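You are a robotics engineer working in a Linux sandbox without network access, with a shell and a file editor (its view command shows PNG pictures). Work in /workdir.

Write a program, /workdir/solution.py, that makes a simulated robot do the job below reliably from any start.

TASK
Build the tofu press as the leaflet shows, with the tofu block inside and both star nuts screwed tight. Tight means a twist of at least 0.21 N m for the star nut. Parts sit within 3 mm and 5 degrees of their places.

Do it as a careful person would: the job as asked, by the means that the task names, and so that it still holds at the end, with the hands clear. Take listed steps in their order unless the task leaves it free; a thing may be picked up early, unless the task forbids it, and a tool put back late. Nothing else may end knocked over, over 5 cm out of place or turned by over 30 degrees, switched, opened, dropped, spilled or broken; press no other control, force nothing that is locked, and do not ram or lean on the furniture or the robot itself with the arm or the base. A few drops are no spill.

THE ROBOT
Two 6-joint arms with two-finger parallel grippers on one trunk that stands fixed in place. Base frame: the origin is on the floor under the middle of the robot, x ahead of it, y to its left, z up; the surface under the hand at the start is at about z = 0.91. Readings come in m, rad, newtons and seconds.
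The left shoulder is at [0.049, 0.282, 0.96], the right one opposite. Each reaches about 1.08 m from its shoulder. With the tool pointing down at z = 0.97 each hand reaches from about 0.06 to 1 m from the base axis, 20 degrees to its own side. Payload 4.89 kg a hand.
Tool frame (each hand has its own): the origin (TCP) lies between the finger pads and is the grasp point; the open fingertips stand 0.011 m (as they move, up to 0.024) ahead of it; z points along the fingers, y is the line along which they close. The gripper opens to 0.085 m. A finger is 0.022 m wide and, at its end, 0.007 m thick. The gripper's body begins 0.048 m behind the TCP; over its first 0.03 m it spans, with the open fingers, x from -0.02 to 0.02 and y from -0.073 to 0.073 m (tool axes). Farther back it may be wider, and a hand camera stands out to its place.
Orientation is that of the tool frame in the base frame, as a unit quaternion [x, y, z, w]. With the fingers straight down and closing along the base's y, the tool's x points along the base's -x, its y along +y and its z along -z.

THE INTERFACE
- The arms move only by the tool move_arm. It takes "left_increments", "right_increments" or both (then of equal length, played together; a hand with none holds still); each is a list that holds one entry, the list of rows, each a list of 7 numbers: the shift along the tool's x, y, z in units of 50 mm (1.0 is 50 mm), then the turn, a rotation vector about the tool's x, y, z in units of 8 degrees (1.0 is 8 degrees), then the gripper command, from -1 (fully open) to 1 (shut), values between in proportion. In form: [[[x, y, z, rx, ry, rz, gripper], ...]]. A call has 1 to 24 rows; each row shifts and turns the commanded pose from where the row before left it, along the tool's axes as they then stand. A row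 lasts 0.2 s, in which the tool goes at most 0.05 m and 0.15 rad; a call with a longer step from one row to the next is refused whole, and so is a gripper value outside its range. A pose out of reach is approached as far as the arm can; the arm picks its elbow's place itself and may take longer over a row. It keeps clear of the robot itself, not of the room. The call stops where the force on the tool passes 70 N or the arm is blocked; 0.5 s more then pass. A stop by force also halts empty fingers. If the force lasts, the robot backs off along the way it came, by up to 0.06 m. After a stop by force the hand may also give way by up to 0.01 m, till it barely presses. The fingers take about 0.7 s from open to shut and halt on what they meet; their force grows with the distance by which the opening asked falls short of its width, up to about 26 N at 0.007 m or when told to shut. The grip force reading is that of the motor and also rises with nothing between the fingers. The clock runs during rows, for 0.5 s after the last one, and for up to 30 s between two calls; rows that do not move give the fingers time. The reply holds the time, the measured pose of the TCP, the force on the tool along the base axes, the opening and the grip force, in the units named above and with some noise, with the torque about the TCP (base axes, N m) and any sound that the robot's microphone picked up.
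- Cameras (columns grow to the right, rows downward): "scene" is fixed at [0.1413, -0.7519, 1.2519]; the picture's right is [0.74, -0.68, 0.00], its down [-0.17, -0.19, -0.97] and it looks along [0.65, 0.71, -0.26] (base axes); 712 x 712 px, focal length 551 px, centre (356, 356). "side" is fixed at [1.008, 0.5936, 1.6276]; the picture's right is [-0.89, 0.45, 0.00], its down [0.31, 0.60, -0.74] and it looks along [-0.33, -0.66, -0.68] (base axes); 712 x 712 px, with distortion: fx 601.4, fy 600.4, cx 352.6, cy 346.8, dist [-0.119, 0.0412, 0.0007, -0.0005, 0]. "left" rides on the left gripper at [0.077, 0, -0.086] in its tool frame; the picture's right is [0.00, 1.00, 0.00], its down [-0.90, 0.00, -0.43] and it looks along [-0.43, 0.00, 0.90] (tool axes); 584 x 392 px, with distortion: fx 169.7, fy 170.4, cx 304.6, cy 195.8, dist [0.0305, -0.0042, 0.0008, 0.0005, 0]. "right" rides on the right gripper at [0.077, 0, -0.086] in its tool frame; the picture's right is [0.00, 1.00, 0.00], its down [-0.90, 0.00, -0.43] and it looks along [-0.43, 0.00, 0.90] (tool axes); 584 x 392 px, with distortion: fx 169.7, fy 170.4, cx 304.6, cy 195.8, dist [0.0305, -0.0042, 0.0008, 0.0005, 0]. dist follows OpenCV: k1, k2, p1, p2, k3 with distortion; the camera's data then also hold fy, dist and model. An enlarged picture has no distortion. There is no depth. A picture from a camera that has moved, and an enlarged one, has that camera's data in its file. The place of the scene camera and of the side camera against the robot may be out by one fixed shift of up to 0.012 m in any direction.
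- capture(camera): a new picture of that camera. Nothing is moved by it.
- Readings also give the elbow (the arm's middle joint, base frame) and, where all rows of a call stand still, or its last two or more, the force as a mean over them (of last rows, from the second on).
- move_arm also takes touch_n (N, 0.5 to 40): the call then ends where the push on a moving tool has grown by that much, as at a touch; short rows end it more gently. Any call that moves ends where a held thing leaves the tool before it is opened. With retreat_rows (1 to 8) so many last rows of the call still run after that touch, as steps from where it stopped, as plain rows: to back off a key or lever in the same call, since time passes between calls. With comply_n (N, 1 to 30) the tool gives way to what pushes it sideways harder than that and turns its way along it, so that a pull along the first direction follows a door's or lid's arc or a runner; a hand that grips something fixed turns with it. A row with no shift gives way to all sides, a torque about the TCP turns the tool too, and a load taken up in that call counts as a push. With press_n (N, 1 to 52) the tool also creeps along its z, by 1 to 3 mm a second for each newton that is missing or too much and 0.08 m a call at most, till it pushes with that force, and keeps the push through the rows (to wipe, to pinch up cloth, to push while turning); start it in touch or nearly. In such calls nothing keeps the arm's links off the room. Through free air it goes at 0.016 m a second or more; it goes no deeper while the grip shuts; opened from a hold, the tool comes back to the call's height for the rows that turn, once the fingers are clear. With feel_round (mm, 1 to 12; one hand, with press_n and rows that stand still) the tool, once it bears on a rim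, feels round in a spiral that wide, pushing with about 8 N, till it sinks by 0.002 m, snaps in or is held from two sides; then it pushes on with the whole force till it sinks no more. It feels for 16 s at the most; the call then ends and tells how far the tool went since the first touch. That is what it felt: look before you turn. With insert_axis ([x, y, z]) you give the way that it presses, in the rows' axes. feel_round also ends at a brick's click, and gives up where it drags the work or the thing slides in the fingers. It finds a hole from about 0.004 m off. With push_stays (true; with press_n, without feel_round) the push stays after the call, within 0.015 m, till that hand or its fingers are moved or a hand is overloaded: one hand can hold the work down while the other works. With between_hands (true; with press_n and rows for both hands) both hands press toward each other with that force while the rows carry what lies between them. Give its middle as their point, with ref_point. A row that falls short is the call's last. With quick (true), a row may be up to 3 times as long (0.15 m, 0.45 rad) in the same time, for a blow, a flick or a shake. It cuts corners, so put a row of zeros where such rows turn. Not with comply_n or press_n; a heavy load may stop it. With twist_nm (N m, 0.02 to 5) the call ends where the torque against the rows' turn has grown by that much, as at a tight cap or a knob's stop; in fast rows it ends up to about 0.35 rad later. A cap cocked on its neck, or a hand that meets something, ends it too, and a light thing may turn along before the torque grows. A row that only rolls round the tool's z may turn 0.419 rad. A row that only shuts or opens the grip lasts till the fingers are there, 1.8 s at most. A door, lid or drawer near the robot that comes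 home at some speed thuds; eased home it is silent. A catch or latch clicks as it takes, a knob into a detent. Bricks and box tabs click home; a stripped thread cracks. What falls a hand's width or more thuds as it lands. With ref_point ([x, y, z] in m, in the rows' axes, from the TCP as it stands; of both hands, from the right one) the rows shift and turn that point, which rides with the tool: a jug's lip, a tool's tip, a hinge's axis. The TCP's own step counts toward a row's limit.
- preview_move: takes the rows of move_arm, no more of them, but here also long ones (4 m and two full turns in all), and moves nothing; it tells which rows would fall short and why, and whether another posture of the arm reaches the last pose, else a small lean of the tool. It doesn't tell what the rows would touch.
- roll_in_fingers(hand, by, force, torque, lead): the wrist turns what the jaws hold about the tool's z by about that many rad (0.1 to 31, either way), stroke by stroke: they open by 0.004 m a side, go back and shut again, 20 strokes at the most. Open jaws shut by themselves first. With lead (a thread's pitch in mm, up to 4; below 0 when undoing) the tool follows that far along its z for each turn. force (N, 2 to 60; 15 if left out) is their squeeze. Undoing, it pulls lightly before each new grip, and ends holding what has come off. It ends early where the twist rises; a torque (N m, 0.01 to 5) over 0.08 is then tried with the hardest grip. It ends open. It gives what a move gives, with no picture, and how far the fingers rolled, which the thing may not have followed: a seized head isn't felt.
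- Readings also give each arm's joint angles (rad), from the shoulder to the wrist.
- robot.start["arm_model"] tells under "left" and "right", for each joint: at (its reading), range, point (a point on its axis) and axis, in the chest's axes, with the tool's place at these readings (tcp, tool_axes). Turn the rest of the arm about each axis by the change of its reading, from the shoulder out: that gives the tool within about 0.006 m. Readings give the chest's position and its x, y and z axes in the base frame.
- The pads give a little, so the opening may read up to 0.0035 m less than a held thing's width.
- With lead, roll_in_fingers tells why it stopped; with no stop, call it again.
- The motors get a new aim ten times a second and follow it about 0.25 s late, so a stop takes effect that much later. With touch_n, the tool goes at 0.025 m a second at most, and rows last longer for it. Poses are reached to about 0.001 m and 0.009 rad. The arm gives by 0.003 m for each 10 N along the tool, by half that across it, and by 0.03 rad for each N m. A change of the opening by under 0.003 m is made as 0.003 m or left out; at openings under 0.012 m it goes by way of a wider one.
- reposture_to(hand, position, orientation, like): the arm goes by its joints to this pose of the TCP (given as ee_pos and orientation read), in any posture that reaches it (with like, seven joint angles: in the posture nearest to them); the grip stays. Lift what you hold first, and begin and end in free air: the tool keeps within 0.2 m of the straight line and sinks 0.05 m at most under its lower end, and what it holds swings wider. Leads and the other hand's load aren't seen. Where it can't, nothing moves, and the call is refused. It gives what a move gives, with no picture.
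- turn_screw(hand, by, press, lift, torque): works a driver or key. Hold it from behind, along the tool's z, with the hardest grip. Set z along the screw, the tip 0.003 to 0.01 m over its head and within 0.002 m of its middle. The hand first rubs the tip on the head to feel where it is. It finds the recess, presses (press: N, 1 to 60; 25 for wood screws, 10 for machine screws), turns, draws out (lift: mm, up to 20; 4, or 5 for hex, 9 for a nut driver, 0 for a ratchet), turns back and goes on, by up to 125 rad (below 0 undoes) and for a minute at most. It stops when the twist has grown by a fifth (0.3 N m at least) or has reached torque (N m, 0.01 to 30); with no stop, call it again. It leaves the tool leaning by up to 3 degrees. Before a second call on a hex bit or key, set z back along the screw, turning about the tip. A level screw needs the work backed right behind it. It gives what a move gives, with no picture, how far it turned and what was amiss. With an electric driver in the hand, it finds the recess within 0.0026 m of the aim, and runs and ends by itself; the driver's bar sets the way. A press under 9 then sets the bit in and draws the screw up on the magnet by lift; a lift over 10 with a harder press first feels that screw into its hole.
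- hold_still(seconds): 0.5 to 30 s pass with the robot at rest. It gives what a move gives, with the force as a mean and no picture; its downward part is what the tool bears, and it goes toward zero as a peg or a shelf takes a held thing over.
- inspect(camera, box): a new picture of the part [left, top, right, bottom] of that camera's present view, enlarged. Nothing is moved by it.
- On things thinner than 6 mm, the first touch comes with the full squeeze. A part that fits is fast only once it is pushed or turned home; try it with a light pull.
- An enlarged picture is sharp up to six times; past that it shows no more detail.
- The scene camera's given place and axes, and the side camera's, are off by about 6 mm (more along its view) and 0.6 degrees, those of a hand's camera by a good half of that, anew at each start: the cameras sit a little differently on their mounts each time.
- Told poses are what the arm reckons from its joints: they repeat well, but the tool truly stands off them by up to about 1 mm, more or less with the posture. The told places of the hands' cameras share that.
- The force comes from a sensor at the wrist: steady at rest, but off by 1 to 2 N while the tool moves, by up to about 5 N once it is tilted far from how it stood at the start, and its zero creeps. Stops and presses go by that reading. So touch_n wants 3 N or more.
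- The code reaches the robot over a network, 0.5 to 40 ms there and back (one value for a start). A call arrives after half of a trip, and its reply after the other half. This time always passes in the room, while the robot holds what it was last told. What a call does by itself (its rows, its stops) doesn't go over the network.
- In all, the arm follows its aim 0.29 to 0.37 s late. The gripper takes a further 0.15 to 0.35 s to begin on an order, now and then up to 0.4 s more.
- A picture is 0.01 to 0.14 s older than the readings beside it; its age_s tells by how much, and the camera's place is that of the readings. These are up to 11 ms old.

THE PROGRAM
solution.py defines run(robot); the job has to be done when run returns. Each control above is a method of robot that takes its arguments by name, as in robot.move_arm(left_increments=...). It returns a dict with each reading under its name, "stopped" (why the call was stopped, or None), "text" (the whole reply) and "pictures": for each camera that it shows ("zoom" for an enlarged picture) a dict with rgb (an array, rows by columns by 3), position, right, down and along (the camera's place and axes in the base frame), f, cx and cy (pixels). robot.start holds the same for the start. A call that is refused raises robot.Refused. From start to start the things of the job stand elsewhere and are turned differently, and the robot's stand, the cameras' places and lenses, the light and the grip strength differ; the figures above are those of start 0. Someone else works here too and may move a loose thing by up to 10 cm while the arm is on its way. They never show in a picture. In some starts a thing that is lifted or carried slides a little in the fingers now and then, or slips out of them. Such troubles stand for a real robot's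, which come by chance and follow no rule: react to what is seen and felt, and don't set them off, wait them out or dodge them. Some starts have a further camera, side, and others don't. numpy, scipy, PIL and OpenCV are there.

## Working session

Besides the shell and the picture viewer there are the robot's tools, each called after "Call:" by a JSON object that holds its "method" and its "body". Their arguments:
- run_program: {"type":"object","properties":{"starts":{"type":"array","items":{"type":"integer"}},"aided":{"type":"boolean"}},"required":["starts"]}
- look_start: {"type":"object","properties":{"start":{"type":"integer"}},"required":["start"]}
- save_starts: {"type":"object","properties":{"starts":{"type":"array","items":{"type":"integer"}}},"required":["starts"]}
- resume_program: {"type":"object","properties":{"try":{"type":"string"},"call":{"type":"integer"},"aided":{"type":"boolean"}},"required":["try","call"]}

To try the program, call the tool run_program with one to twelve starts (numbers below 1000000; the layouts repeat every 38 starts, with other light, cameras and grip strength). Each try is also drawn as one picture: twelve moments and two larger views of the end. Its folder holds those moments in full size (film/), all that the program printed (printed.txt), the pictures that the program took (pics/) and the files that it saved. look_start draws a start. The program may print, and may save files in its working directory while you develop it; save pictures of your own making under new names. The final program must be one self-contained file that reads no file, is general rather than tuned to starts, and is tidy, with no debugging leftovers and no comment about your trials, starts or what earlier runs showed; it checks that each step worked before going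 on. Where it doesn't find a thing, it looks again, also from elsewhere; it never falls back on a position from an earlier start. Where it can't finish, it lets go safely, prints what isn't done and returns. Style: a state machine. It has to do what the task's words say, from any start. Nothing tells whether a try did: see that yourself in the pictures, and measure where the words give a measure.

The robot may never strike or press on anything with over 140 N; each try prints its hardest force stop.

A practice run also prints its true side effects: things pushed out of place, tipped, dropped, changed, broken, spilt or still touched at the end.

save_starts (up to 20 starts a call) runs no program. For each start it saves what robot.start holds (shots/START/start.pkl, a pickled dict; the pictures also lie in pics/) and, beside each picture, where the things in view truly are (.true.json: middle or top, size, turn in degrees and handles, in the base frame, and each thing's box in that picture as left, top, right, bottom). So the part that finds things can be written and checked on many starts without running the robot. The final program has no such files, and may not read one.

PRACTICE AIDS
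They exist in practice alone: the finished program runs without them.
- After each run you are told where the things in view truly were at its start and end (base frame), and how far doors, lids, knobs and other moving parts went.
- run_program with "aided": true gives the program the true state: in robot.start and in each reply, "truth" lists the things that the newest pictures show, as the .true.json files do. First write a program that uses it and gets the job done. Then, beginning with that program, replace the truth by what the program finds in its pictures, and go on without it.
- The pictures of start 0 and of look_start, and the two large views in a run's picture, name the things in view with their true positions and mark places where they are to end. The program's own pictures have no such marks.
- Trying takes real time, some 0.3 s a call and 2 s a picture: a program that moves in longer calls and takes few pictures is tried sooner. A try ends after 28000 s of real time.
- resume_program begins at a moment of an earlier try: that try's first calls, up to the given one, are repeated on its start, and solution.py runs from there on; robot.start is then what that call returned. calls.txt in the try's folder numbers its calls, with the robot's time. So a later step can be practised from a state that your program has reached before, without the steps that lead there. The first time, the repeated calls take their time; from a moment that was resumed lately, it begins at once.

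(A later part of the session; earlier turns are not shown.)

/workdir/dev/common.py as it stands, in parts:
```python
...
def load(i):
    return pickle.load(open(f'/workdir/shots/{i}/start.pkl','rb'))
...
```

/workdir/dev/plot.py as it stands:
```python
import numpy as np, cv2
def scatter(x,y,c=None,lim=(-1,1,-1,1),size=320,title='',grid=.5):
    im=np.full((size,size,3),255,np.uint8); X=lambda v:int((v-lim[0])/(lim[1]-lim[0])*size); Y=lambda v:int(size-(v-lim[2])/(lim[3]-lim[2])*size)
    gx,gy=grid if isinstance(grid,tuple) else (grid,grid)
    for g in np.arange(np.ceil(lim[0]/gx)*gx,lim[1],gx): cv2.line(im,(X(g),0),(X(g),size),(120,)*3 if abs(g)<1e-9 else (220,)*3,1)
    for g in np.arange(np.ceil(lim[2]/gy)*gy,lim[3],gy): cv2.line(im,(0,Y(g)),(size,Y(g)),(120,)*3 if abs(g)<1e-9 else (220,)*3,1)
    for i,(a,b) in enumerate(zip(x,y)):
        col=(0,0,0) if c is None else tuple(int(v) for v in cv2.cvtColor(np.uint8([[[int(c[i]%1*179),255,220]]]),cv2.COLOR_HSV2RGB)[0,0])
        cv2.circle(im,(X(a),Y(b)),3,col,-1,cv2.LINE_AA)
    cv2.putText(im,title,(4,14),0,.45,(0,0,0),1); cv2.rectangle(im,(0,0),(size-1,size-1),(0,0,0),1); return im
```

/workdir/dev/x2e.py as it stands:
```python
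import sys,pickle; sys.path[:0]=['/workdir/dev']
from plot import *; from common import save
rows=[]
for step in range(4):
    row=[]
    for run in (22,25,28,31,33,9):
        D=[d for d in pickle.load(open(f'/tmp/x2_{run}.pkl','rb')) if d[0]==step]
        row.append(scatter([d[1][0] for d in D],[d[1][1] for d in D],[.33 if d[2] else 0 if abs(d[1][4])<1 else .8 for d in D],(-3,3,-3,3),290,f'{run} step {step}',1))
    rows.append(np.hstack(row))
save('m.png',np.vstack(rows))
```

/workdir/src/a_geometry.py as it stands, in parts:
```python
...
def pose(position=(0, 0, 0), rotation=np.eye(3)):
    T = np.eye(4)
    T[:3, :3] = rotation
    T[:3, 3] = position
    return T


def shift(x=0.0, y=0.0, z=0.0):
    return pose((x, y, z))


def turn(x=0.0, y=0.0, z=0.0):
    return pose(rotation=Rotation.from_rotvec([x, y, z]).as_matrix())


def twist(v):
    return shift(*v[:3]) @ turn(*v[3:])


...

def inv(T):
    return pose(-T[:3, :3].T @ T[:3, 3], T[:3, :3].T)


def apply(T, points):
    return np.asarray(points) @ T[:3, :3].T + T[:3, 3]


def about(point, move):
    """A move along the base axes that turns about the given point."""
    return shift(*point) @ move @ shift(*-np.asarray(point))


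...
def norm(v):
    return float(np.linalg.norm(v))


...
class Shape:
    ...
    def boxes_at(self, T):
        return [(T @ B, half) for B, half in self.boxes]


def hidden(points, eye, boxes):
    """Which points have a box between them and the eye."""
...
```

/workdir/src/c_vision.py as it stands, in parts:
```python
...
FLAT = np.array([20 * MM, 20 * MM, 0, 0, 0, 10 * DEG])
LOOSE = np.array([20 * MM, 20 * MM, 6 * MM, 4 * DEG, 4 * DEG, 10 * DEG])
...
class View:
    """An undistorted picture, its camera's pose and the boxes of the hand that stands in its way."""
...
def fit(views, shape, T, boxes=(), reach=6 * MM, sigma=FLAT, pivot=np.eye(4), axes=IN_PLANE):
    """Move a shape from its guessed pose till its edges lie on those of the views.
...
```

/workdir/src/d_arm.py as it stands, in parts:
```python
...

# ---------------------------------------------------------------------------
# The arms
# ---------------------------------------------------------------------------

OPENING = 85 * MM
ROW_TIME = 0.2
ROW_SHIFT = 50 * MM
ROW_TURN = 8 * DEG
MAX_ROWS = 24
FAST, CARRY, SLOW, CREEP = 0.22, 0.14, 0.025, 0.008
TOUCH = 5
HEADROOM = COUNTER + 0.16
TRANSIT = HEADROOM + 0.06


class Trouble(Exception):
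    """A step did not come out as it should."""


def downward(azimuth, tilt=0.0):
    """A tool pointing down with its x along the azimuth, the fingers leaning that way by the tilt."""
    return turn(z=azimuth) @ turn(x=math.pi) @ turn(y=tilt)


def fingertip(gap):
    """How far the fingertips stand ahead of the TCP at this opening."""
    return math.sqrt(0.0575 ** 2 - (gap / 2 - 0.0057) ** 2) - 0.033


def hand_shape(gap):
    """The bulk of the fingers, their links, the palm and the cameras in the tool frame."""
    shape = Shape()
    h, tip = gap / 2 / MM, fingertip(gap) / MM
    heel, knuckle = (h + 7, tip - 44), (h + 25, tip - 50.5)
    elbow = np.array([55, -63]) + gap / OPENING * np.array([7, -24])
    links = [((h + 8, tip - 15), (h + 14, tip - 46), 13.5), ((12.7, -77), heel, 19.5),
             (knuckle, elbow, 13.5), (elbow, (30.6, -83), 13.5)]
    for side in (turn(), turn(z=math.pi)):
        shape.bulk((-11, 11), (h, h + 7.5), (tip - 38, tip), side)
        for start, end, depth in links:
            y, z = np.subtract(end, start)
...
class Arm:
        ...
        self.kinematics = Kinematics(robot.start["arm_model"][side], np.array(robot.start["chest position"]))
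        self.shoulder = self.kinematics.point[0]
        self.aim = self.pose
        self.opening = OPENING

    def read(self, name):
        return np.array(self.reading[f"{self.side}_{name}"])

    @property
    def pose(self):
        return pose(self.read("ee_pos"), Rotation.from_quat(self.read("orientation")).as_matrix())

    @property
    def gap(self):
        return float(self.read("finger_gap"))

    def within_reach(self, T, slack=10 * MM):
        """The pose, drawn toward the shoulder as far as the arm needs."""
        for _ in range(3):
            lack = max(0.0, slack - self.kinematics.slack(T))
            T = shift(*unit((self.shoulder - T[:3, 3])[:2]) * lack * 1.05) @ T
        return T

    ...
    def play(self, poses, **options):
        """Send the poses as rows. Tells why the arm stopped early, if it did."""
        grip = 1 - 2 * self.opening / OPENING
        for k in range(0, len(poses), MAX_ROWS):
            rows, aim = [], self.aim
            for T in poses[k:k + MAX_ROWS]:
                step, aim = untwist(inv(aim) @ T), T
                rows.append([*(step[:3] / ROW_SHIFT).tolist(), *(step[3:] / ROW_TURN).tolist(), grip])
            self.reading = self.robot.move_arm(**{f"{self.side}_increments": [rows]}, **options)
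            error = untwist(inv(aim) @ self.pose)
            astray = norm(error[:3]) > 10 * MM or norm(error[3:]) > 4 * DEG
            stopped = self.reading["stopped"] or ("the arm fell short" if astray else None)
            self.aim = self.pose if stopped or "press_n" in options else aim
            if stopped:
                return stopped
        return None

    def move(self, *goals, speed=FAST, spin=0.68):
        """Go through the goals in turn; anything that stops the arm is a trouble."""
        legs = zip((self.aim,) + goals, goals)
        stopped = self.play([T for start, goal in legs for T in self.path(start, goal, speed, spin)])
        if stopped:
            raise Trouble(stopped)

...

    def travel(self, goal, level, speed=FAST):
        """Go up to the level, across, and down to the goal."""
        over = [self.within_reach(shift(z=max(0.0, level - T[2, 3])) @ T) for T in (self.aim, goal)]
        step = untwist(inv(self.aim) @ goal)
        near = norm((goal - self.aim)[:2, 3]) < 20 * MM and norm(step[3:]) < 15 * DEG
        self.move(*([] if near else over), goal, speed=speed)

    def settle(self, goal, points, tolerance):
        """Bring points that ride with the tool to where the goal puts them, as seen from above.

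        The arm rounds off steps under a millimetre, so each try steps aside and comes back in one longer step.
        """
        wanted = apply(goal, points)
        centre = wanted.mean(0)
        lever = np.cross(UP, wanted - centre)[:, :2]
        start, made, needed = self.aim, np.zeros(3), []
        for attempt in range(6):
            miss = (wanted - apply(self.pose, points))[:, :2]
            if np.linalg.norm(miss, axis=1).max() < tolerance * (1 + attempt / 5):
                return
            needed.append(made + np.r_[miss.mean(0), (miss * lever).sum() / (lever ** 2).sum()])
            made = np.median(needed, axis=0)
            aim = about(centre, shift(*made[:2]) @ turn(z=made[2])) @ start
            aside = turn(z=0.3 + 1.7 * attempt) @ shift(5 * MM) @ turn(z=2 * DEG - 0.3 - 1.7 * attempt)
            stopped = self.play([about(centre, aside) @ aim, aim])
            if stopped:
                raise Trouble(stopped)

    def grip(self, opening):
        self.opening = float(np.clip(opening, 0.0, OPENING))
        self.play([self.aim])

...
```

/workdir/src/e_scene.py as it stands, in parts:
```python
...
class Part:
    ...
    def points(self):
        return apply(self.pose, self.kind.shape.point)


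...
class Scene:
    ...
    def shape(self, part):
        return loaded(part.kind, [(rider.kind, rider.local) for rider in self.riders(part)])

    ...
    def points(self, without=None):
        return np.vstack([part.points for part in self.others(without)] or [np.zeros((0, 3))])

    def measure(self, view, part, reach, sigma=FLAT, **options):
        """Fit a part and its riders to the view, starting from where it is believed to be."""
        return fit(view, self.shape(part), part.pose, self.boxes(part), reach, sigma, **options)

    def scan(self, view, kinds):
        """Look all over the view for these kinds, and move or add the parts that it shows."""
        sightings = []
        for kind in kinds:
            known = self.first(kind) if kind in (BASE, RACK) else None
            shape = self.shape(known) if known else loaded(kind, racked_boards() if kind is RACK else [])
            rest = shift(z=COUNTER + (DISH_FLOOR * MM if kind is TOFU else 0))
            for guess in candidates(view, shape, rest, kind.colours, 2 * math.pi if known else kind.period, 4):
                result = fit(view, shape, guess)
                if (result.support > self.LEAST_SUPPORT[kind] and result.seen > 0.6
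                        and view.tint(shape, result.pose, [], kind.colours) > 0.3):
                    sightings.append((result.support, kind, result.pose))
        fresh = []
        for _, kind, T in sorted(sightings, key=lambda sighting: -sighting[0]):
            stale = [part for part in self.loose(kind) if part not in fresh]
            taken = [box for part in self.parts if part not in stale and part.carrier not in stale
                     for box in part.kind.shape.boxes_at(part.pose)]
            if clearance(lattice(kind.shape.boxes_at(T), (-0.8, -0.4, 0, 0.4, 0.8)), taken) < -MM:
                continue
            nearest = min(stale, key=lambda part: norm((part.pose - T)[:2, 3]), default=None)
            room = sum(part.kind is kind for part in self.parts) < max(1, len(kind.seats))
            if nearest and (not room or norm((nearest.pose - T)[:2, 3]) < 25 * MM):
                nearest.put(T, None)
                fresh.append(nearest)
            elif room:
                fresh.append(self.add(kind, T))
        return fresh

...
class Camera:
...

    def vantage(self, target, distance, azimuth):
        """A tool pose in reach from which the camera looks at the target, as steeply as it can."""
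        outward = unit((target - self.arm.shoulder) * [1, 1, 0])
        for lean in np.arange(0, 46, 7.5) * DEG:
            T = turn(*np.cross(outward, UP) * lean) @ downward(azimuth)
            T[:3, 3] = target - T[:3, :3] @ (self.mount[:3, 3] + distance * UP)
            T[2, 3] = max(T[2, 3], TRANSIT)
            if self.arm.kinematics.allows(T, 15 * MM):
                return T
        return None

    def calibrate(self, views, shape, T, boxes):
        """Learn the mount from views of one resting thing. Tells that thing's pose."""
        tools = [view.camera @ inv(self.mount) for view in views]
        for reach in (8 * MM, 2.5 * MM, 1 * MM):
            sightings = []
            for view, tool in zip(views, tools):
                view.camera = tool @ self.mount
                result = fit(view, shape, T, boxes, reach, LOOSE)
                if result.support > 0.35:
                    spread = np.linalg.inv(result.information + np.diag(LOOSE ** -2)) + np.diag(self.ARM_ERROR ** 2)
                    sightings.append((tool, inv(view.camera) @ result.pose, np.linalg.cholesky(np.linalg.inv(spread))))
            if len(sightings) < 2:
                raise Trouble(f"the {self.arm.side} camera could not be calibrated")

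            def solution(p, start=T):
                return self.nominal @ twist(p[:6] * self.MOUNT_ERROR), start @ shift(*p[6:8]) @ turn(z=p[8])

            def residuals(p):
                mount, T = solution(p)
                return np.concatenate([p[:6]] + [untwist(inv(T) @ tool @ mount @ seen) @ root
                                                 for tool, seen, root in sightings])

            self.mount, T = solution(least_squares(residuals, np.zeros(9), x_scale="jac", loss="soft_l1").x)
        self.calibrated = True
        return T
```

```bash
cd /workdir && python - <<'E'
import re
s=open('src/a_geometry.py').read()
s=s.replace('''def inv(T):
    return pose(-T[:3, :3].T @ T[:3, 3], T[:3, :3].T)
''','''def inv(T):
    return np.linalg.inv(T)
''')
open('src/a_geometry.py','w').write(s)
E
(python dev/x2d.py 22 25 28 > /tmp/a.txt & python dev/x2d.py 31 33 9 > /tmp/b.txt; wait); python dev/x2e.py; grep -h -E "^(22|28|33|9) [23] " /tmp/a.txt /tmp/b.txt | awk 'NR%5==1' | cut -c1-170 | head -30
```

```text
22 2 0 sb 0.67 sup 0.76 0.75 hand [ 0.55  0.81  1.07 -0.03  0.02 -0.22] rel [-1.79  1.52 53.31  0.63 -0.02 -0.93] STUCK 0.4s
22 2 5 sb 0.74 sup 0.78 0.78 hand [ 0.78  0.48  0.97 -0.23  0.22 -0.33] rel [ 2.21  0.61 53.62  0.42  0.15 -0.93] ok 0.4s
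22 2 10 sb 0.70 sup 0.80 0.80 hand [ 1.09  0.67  1.03 -0.09  0.38 -0.41] rel [ 0.31  0.7  53.85  0.16 -0.3  -0.58] STUCK 0.6s
22 3 3 sb 0.47 sup 0.65 0.65 hand [-0.08  0.03 -4.28 -0.56 -0.95 -0.28] rel [ 0.61 -0.77 48.86 -0.67 -1.35 -0.15] ok 0.5s
22 3 8 sb 0.77 sup 0.79 0.79 hand [-0.16  0.12 -4.37 -0.53 -0.89 -0.4 ] rel [-2.65 -1.46 48.95 -0.69 -1.03  0.01] STUCK 0.3s
22 3 13 sb 0.73 sup 0.78 0.78 hand [-0.33  0.23 -4.56 -0.4  -0.72 -0.45] rel [-0.53  1.49 48.42 -0.5  -1.38 -0.58] STUCK 0.5s
22 3 18 sb 0.75 sup 0.78 0.78 hand [-0.62  0.34 -5.32 -0.36 -0.39 -0.38] rel [-1.71  0.15 49.   -0.24 -0.87 -0.16] STUCK 0.5s
22 3 23 sb 0.75 sup 0.79 0.79 hand [-0.43  0.3  -5.13 -0.44 -0.36 -0.37] rel [-1.02 -0.06 49.23 -0.37 -0.49 -0.36] STUCK 0.5s
28 2 4 sb 0.75 sup 0.81 0.81 hand [ 0.02  0.88  0.14 -0.33 -0.01 -0.31] rel [-0.29  2.18 53.59 -0.05 -0.22 -0.43] STUCK 0.5s
28 2 9 sb 0.79 sup 0.82 0.82 hand [ 0.01  0.46  0.11 -0.34  0.19 -0.39] rel [ 1.2   2.36 53.78 -0.74 -0.07 -0.08] STUCK 0.6s
28 2 14 sb 0.80 sup 0.81 0.81 hand [-0.3   0.5   0.2  -0.34  0.3  -0.36] rel [-0.86  2.52 53.86  0.44  0.23 -0.84] STUCK 0.4s
28 3 0 sb 0.76 sup 0.79 0.79 hand [-0.6   0.91  0.02 -0.15 -0.11 -0.18] rel [-0.87  2.81 54.34  0.32 -0.23 -0.09] STUCK 0.4s
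28 3 5 sb 0.80 sup 0.80 0.80 hand [-0.45  0.85 -0.17 -0.49 -0.15 -0.35] rel [-0.4   2.38 53.52 -0.64 -0.46 -0.46] STUCK 0.4s
28 3 10 sb 0.80 sup 0.68 0.81 hand [-0.42  0.28  0.5  -0.46 -0.08 -0.33] rel [ 0.14  1.17 54.34 -0.24  0.08  0.07] ok 0.4s
33 2 3 sb 0.81 sup 0.77 0.79 hand [-0.1  -0.15  0.43 -0.2   0.28  0.73] rel [ 0.76  0.45 54.   -0.33 -0.18  0.64] ok 0.5s
33 2 8 sb 0.79 sup 0.82 0.82 hand [ 0.46 -0.61  0.17 -0.38  0.21  0.22] rel [ 1.09  0.33 55.03 -0.48 -0.3   0.13] ok 0.6s
33 3 1 sb 0.80 sup 0.80 0.80 hand [-0.33 -0.14  0.35 -0.1   0.08  0.23] rel [-0.5  -0.88 53.79 -0.22 -0.34  0.29] STUCK 0.3s
33 3 6 sb 0.75 sup 0.81 0.81 hand [-0.58  0.69  0.74  0.85  0.07 -0.01] rel [-1.25  0.84 53.75  1.01 -0.07  0.07] STUCK 0.6s
33 3 11 sb 0.81 sup 0.62 0.80 hand [-0.72  0.64  0.2   1.04 -0.15 -0.12] rel [ 0.26  1.05 54.14  1.11 -0.58  0.26] ok 0.6s
9 2 4 sb 0.79 sup 0.84 0.84 hand [ 0.24 -0.51  0.35  0.04  0.7  -0.32] rel [ 1.01 -0.63 54.64 -0.06  0.42  0.25] ok 0.5s
9 2 9 sb 0.76 sup 0.84 0.84 hand [-0.79 -0.75  0.64  0.16  0.68 -0.31] rel [ 0.21  0.24 54.19  0.15  0.49  0.04] ok 0.6s
9 3 2 sb 0.74 sup 0.82 0.82 hand [-0.7  -0.14  0.01  0.08 -0.25 -0.06] rel [-2.68 -1.15 54.19 -0.37 -0.15  0.26] STUCK 0.5s
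9 3 7 sb 0.74 sup 0.81 0.81 hand [-0.48 -0.29  0.28  0.14 -0.54 -0.18] rel [-0.76 -1.09 53.84 -0.   -0.52 -0.31] ok 0.5s
```

View /workdir/viz/m.png

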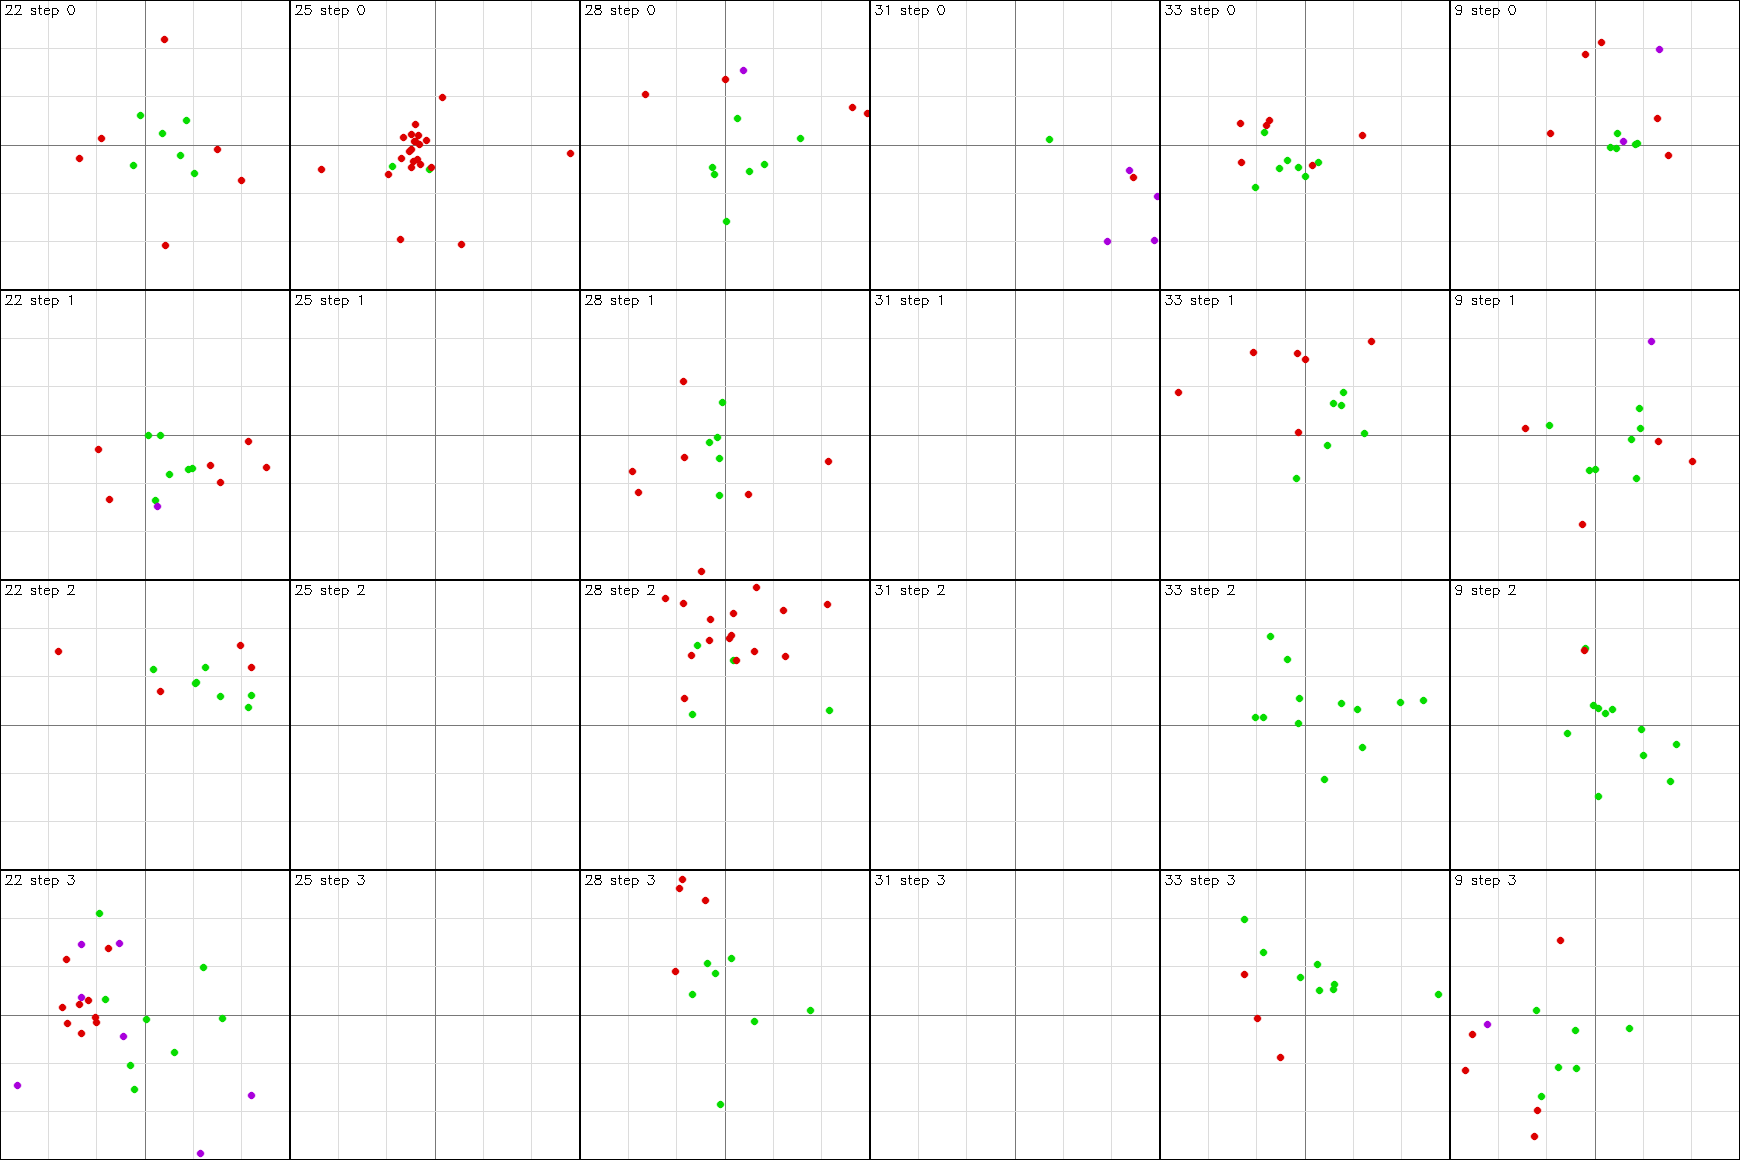

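```bash
cd /workdir && python - <<'E'
import pickle,numpy as np
np.set_printoptions(suppress=True,precision=2,linewidth=200)
for run in (22,28,33,9):
    D=pickle.load(open(f'runs/024_start{run}/data.pkl','rb'))
    d=np.array([x['after']-x['rel'] for x in D if x['ok'] and np.abs(x['rel'][:2]).max()<.6])
    print(run,len(d),d.mean(0),d.std(0))
E
python - <<'E'
import pickle
s=pickle.load(open('/workdir/shots/0/start.pkl','rb'))
print(s.keys()); print({k:(v if k!='rgb' else v.shape) for k,v in s['pictures']['scene'].items()})
E
tail -30 /workdir/runs/016_start33/printed.txt | cut -c1-250; head -5 /workdir/runs/016_start33/calls.txt | cut -c1-200
```

```text
22 11 [  0.1   -0.03 -20.86  -0.02   0.06   0.11] [ 0.46  0.47 13.2   0.16  0.08  0.16]
28 11 [  0.11  -0.16 -18.99  -0.01   0.03   0.06] [ 0.25  0.37 12.55  0.07  0.11  0.09]
33 11 [ -0.19  -0.31 -18.63  -0.03   0.06   0.11] [ 0.31  0.42 12.71  0.05  0.09  0.14]
9 4 [  0.19   0.03 -26.56  -0.04  -0.01   0.01] [ 0.3   0.19 19.08  0.06  0.03  0.01]
dict_keys(['stopped', 'text', 'time_s', 'left_ee_pos', 'left_orientation', 'left_contact_force', 'left_wrist_torque', 'left_finger_gap', 'left_gripper_force', 'left_joint angles', 'left_elbow', 'right_ee_pos', 'right_orientation', 'right_contact_force', 'right_wrist_torque', 'right_finger_gap', 'right_gripper_force', 'right_joint angles', 'right_elbow', 'chest position', 'chest axes', 'pictures', 'arm_model'])
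{'position': array([ 0.1413, -0.7519,  1.2519]), 'right': array([ 0.7364, -0.6766,  0.    ]), 'down': array([-0.1748, -0.1903, -0.966 ]), 'along': array([ 0.6536,  0.7114, -0.2584]), 'f': 551.4, 'cx': 356.0, 'cy': 356.0, 'age_s': 0.047, 'rgb': (712, 712, 3)}
   fine [ 0.4  0.2 -0.4]
== 1.2 0 hover t 137.5 board [ 0.7 -0.1  7.9  0.   1.   0.3] F [ 0.1  0.2 -0.8] False
  down t 139.3 board [-0.4 -0.1  4.4  0.1  1.3  0.3] F [0.4 0.1 0.4] True
  feel t 156.5 board [ 3.4  0.3  0.7 -0.2 -0.9 -0.1] F [ 2.5 -1.9  7.4] False
   TEXT {'stopped': None, 'time_s': 156.5, 'the left tool went since the first touch': [0.0006, 0.0014, -0.0038]}
   TRUTH long mould board [  3.5 -34.   45. ] -134.0 3 [0.924, 0.986] {}
   TRUTH long mould board [208.4 -46.8  33. ] -133.0 0 [0.915, 0.971] {}
   TRUTH press base [ 0.608 -0.014  0.967] 46.0 0 [0.91, 1.024] {}
   fine [ 0.2 -0.3  0.3]
== -1.2 0 hover t 160.7 board [-1.4  0.2  8.8  0.6  0.1 -0.1] F [ 0.8  0.1 -1.4] False
  down t 162.7 board [-1.3  0.5 -0.6  0.6  0.1 -0.1] F [0.3 0.3 0.2] False
   TRUTH long mould board [ -0.8 -33.9  44. ] -134.0 2 [0.924, 0.984] {}
   TRUTH long mould board [208.4 -46.8  33. ] -133.0 0 [0.915, 0.971] {}
   TRUTH press base [ 0.608 -0.014  0.967] 45.0 0 [0.91, 1.024] {}
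   fine [ 0.  -0.2 -0. ]
== -2.0 0 hover t 164.4 board [-2.2  0.5  8.5  0.6  0.1 -0.1] F [ 0.6  0.2 -1.1] False
  down t 166.3 board [-1.8  0.3  3.8  0.6 -0.  -0. ] F [ 0.5  0.  -0.4] True
  feel t 183.8 board [-3.1  0.4 -3.1 -0.1 -0.4  1.2] F [7.3 1.2 7.4] False
   TEXT {'stopped': None, 'time_s': 183.8, 'the left tool went since the first touch': [-0.0017, -0.0009, -0.002]}
   TRUTH long mould board [ -3.6 -33.9  42. ] -133.0 0 [0.924, 0.98] {}
   TRUTH long mould board [208.4 -46.8  33. ] -133.0 0 [0.915, 0.971] {}
   TRUTH press base [ 0.606 -0.016  0.967] 47.0 0 [0.91, 1.024] {}
   fine [-0.1 -0.6 -0.5]
== 1.5 1.5 hover t 187.9 board [ 0.5  1.4  7.9  0.3  0.5 -0.3] F [ 0.1  0.2 -1.2] False
  down t 190.0 board [ 0.5  1.6  3.2  0.2  0.  -0.1] F [0.8 0.9 1. ] True
  feel t 207.2 board [ 4.7  1.  -0.4  0.5 -2.2 -0.3] F [1.4 0.8 7.3] False
   TEXT {'stopped': None, 'time_s': 207.2, 'the left tool went since the first touch': [0.002, 0.001, -0.0039]}
   TRUTH long mould board [  3.5 -34.   45. ] -134.0 3 [0.924, 0.986] {}
   TRUTH long mould board [208.4 -46.8  33. ] -133.0 0 [0.915, 0.971] {}
   TRUTH press base [ 0.605 -0.016  0.967] 46.0 0 [0.91, 1.024] {}
1 3.1 s move_arm
2 7.8 s move_arm
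3 9.5 s move_arm
4 11.1 s move_arm
5 11.1 s inspect
```

```bash
cd /workdir && cat dev/x1.py dev/x1b.py dev/x1c.py; python - <<'E'
import pickle,numpy as np
np.set_printoptions(suppress=True,precision=2,linewidth=200)
D=pickle.load(open(f'runs/024_start25/data.pkl','rb'))
for x in D[11:]: print(x['rel'],x['after'],x['stopped'])
E
```

```text
"""Landing experiment: step aside, come back, record the error."""
import sys,pickle,os; sys.path[:0]=['/workdir/src']
from d_arm import *
def run(robot):
    k=int(os.getcwd().split('start')[-1]); rng=np.random.default_rng(k)
    arm=Arm(robot,'left' if k%2 else 'right')
    home=shift(.62,.1 if k%2 else -.05,1.2)@downward((45+180*(k%3==0))*DEG,20*DEG)
    arm.move(home); log=[]
    for n in range(150):
        mode=n%5
        aim=about(home[:3,3],twist(np.r_[rng.uniform(-1,1,3)*MM,rng.uniform(-.5,.5,3)*DEG]))@home
        az=rng.uniform(0,2*math.pi); r=[10,10,10,20,5][mode]
        v=np.r_[r*math.cos(az)*MM,r*math.sin(az)*MM,r*.7*MM,unit(rng.normal(size=3))*(0 if mode==0 else 4 if mode!=4 else 2.5)*DEG]
        if mode==0: aim=pose(aim[:3,3],arm.aim[:3,:3])
        aside=about(aim[:3,3],twist(v))@aim
        before=arm.aim,arm.pose
        arm.play([aside,aside,aim] if mode==2 else [aside,aim])
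        log.append((mode,v,before,aim,arm.pose,arm.reading['time_s']))
    pickle.dump(log,open('data.pkl','wb'))
import sys,pickle,glob; sys.path[:0]=['/workdir/src','/workdir/dev']
from d_arm import *
from plot import scatter; from common import save
np.set_printoptions(suppress=True,linewidth=220,precision=2)
fs=sorted(glob.glob(f'/workdir/runs/{sys.argv[1]}*/data.pkl')); rows=[]
for i,f in enumerate(fs):
    L=pickle.load(open(f,'rb'))
    A=np.array([l[3][:3,3] for l in L])/MM; Pp=np.array([l[4][:3,3] for l in L])/MM; c=A.mean(0); A-=c; Pp-=c
    R0=L[0][3][:3,:3]; rv=lambda T:Rotation.from_matrix(T[:3,:3]@R0.T).as_rotvec()/DEG
    RA=np.array([rv(l[3]) for l in L]); RP=np.array([rv(l[4]) for l in L])
    Pp-=(Pp-A).mean(0)
    rows.append(np.hstack([scatter(*Pp[:,:2].T,None,(-2,2,-2,2),title='reached xy'),scatter(A[:,2],Pp[:,2],None,(-2,2,-2,2),title='z aim/reached'),scatter(A[:,0],Pp[:,0],None,(-2,2,-2,2),title='x aim/reached'),
       scatter(*RP[:,:2].T,None,(-1,1,-1,1),title='reached rx ry'),scatter(RA[:,2],RP[:,2],None,(-1,1,-1,1),title='rz aim/reached')]))
    v=np.array([l[1] for l in L]); e=Pp-A; m=np.array([l[0] for l in L]); eb=np.r_[e[:1],e[:-1]]; er=RP-RA
    rows.append(np.hstack([scatter(eb[:,2],e[:,2],m/5,(-1,1,-1,1),title='ez before/after'),scatter(A[:,2]-np.r_[Pp[:1,2],Pp[:-1,2]],e[:,2],m/5,(-2.5,2.5,-1,1),title='net dz / ez'),scatter(v[:,5]/DEG,er[:,2],m/5,(-4,4,-.5,.5),title='aside rz / erz',grid=(1,.25)),
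       scatter(v[:,0]/MM,e[:,0],m/5,(-20,20,-1,1),title='aside x / ex',grid=(5,.5)),scatter(np.arange(len(e)),e[:,2],m/5,(0,150,-1,1),title='ez over time',grid=(50,.5))]))
save('m.png',np.vstack(rows))
import sys,pickle,glob; sys.path[:0]=['/workdir/src','/workdir/dev']
from d_arm import *
from plot import scatter; from common import *
np.set_printoptions(suppress=True,linewidth=220,precision=2)
st=load(14); K=Kinematics(st['arm_model']['left'],np.array(st['chest position']))
D=pickle.load(open('/workdir/runs/019_start14/data.pkl','rb'))
for k in list(range(1,32))+list(range(82,100))+list(range(136,160)):
    a,b=D[k-1],D[k]
    dr=Rotation.from_matrix(b[3][:3,:3]@a[3][:3,:3].T).as_rotvec()/DEG
    print(k,b[0],'cmd',np.r_[b[1][:3]/MM,b[1][3:]/DEG],'moved',(b[3]-a[3])[:3,3]/MM,dr,'dq',((K.joints(b[3])-K.joints(a[3]))*1000).round(1),'err',(b[3]-b[2])[:3,3]/MM)
[-0.07 -0.14 10.01 -0.08  0.08 -0.28] [-0.26 -0.12  8.22 -0.19  0.11 -0.26] True
[ 0.36  0.2   9.67  0.14 -0.22  0.15] [ 0.23  0.21  8.2   0.21 -0.01  0.14] True
[ 0.08  0.1  10.    0.21 -0.01  0.14] [ 0.11  0.45  8.3   0.21 -0.01  0.14] True
[ 0.04  0.15  9.8   0.13  0.   -0.33] [-0.11  0.14  8.3   0.13  0.   -0.33] True
[ 0.32 -0.57  9.92 -0.14  0.12 -0.03] [ 0.35 -0.29  8.11 -0.29  0.05 -0.01] True
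[ 0.1  -0.12 10.18 -0.12 -0.15 -0.07] [-0.07 -0.04  8.2  -0.16  0.01  0.08] True
[ 0.35 -0.3  10.48 -0.12 -0.15 -0.07] [ 0.04 -0.24  8.2  -0.16  0.01  0.08] True
[-0.03  0.26 10.19  0.43 -0.08  0.1 ] [-0.07  0.15  8.3   0.3  -0.04  0.01] True
[-0.1   0.23  9.5   0.3  -0.04 -0.03] [ 0.16  0.23  8.21  0.34  0.07 -0.03] True
[-0.24 -0.11 13.06 -0.16  0.36  0.07] [ 0.09 -0.06  8.19 -0.33 -0.08 -0.04] True
[-0.11 -0.19 10.72 -0.14  0.12 -0.04] [ 0.05 -0.38  8.19  0.02 -0.08 -0.1 ] True
[ 0.07  0.02 12.46 -0.26  0.42  0.11] [ 0.02  0.1   8.2  -0.06 -0.03  0.04] True
[-0.   -0.04 10.1  -0.18  0.01 -0.  ] [ 0.1   0.15  8.2  -0.06 -0.03  0.08] True
```

```bash
cd /workdir && python - <<'E'
s=open('src/d_arm.py').read()
s=s.replace('''            self.aim = self.pose if stopped or "press_n" in options else aim
''','''            slack = 0.0 if stopped or "press_n" in options else np.clip(0.7 * error, -DEADBAND, DEADBAND)
            self.aim = aim @ twist(error - slack)
''')
s=s.replace('''TOUCH = 5
''','''TOUCH = 5
DEADBAND = np.r_[[0.7 * MM] * 3, [0.4 * DEG] * 3]
''')
a=s.index('        wanted = apply(goal, points)'); b=s.index('    def grip(self')
s=s[:a]+'''        wanted = apply(goal, points)
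        for attempt in range(8):
            miss = np.linalg.norm((wanted - apply(self.pose, points))[:, :2], axis=1).max()
            if miss < tolerance * (1 + attempt / 8):
                return
            way = 0.3 + 1.7 * attempt
            aside = shift(5 * MM * math.cos(way), 5 * MM * math.sin(way), 3 * MM) @ turn(z=2 * DEG)
            stopped = self.play([about(wanted.mean(0), aside) @ goal, goal])
            if stopped:
                raise Trouble(stopped)

'''+s[b:]
s=s.replace('''    def within_reach(self''','''    @property
    def boxes(self):
        return hand_shape(self.gap).boxes_at(self.pose)

    def within_reach(self''')
s=s.replace('''    def travel(self, goal''','''    def lift(self, height, speed=FAST):
        if height > 0:
            self.move(self.within_reach(shift(z=height) @ self.aim, 3 * MM), speed=speed)

    def travel(self, goal''')
open('src/d_arm.py','w').write(s)

s=open('src/e_scene.py').read()
s=s.replace('''    def measure(self, view, part, reach, sigma=FLAT, **options):
        """Fit a part and its riders to the view, starting from where it is believed to be."""
        return fit(view, self.shape(part), part.pose, self.boxes(part), reach, sigma, **options)
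''','''    def measure(self, views, part, reach, sigma=FLAT, **options):
        """Fit a part and its riders to the views, starting from where it is believed to be."""
        return fit(views, self.shape(part), part.pose, self.boxes(part), reach, sigma, **options)
''')
s=s.replace("result = fit(view, shape, guess)","result = fit([view], shape, guess)")
s=s.replace("result = fit(view, shape, T, boxes, reach, LOOSE)","result = fit([view], shape, T, boxes, reach, LOOSE)")
a=s.index('# ---------------------------------------------------------------------------\n# The hands'); b=s.index('    def vantage(')
s=s[:a]+'''# ---------------------------------------------------------------------------
# The cameras
# ---------------------------------------------------------------------------

def told_pose(picture):
    axes = np.stack([picture["right"], picture["down"], picture["along"]], 1)
    return pose(picture["position"], Rotation.from_matrix(axes).as_matrix())


class Camera:
    def __init__(self, robot, name):
        picture = robot.start["pictures"][name]
        self.robot, self.name, self.told = robot, name, told_pose(picture)
        self.f, self.centre = picture["f"], np.array([picture["cx"], picture["cy"]])
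        self.size = np.array(np.shape(picture["rgb"])[1::-1])

    def zoom(self, T, points, margin):
        """An enlarged picture that frames the points, the camera standing at this pose."""
        local = apply(inv(T), points)
        pixels = (local[:, :2] / np.maximum(local[:, 2:], 20 * MM) * self.f + self.centre).clip(0, self.size)
        half = np.minimum(np.maximum(np.ptp(pixels, axis=0) / 2 + margin, self.size / 12 + 1), self.size / 2)
        middle = ((pixels.min(0) + pixels.max(0)) / 2).clip(half, self.size - half)
        box = np.r_[middle - half, middle + half].astype(int).tolist()
        return self.robot.inspect(camera=self.name, box=box)["pictures"]["zoom"]


class FixedCamera(Camera):
    """The scene camera. It is brought into line with a thing that a hand's camera has placed."""

    ERROR = np.r_[[12 * MM] * 3, [0.7 * DEG] * 3]

    def __init__(self, robot):
        super().__init__(robot, "scene")
        self.pose, self.aligned = self.told, False

    def look(self, points, blinds):
        return View(self.zoom(self.pose, points, 8 if self.aligned else 25), self.pose, blinds)

    def align(self, view, shape, T, boxes):
        """Move the view's camera so that it shows the shape at this pose. Tells whether that worked."""
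        pivot = pose(30 * MM * UP, (inv(T) @ view.camera)[:3, :3])
        stages = [(3 * MM, self.ERROR / 6)] if self.aligned else [(25 * MM, self.ERROR), (3 * MM, self.ERROR)]
        for reach, sigma in stages:
            result = fit([view], shape, T, boxes, reach, sigma, pivot)
            view.camera = T @ inv(result.pose) @ view.camera
        self.aligned = result.support > 0.5 and result.seen > 0.3
        self.pose = view.camera if self.aligned else self.told
        return self.aligned


class HandCamera(Camera):
    """A hand's camera and what has been learnt of how it truly sits on its mount."""

    MOUNT_ERROR = np.r_[[3 * MM] * 3, [0.4 * DEG] * 3]
    ARM_ERROR = np.r_[[0.3 * MM] * 3, [0.05 * DEG] * 3]

    def __init__(self, arm):
        super().__init__(arm.robot, arm.side)
        self.arm, self.calibrated = arm, False
        self.nominal = self.mount = inv(arm.pose) @ self.told

    def look(self, points, margin=8):
        """An enlarged view of those of the points that the hand does not hide."""
        camera = self.arm.pose @ self.mount
        shown = ~hidden(points, camera[:3, 3], self.arm.boxes)
        picture = self.zoom(camera, points[shown] if shown.any() else points, margin)
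        return View(picture, camera, self.arm.boxes)

'''+s[b:]
open('src/e_scene.py','w').write(s)
E
grep -n "told_pose(picture) @\|def look" src/e_scene.py
```

```text
146:    def look(self, points, blinds):
172:    def look(self, points, margin=8):
```

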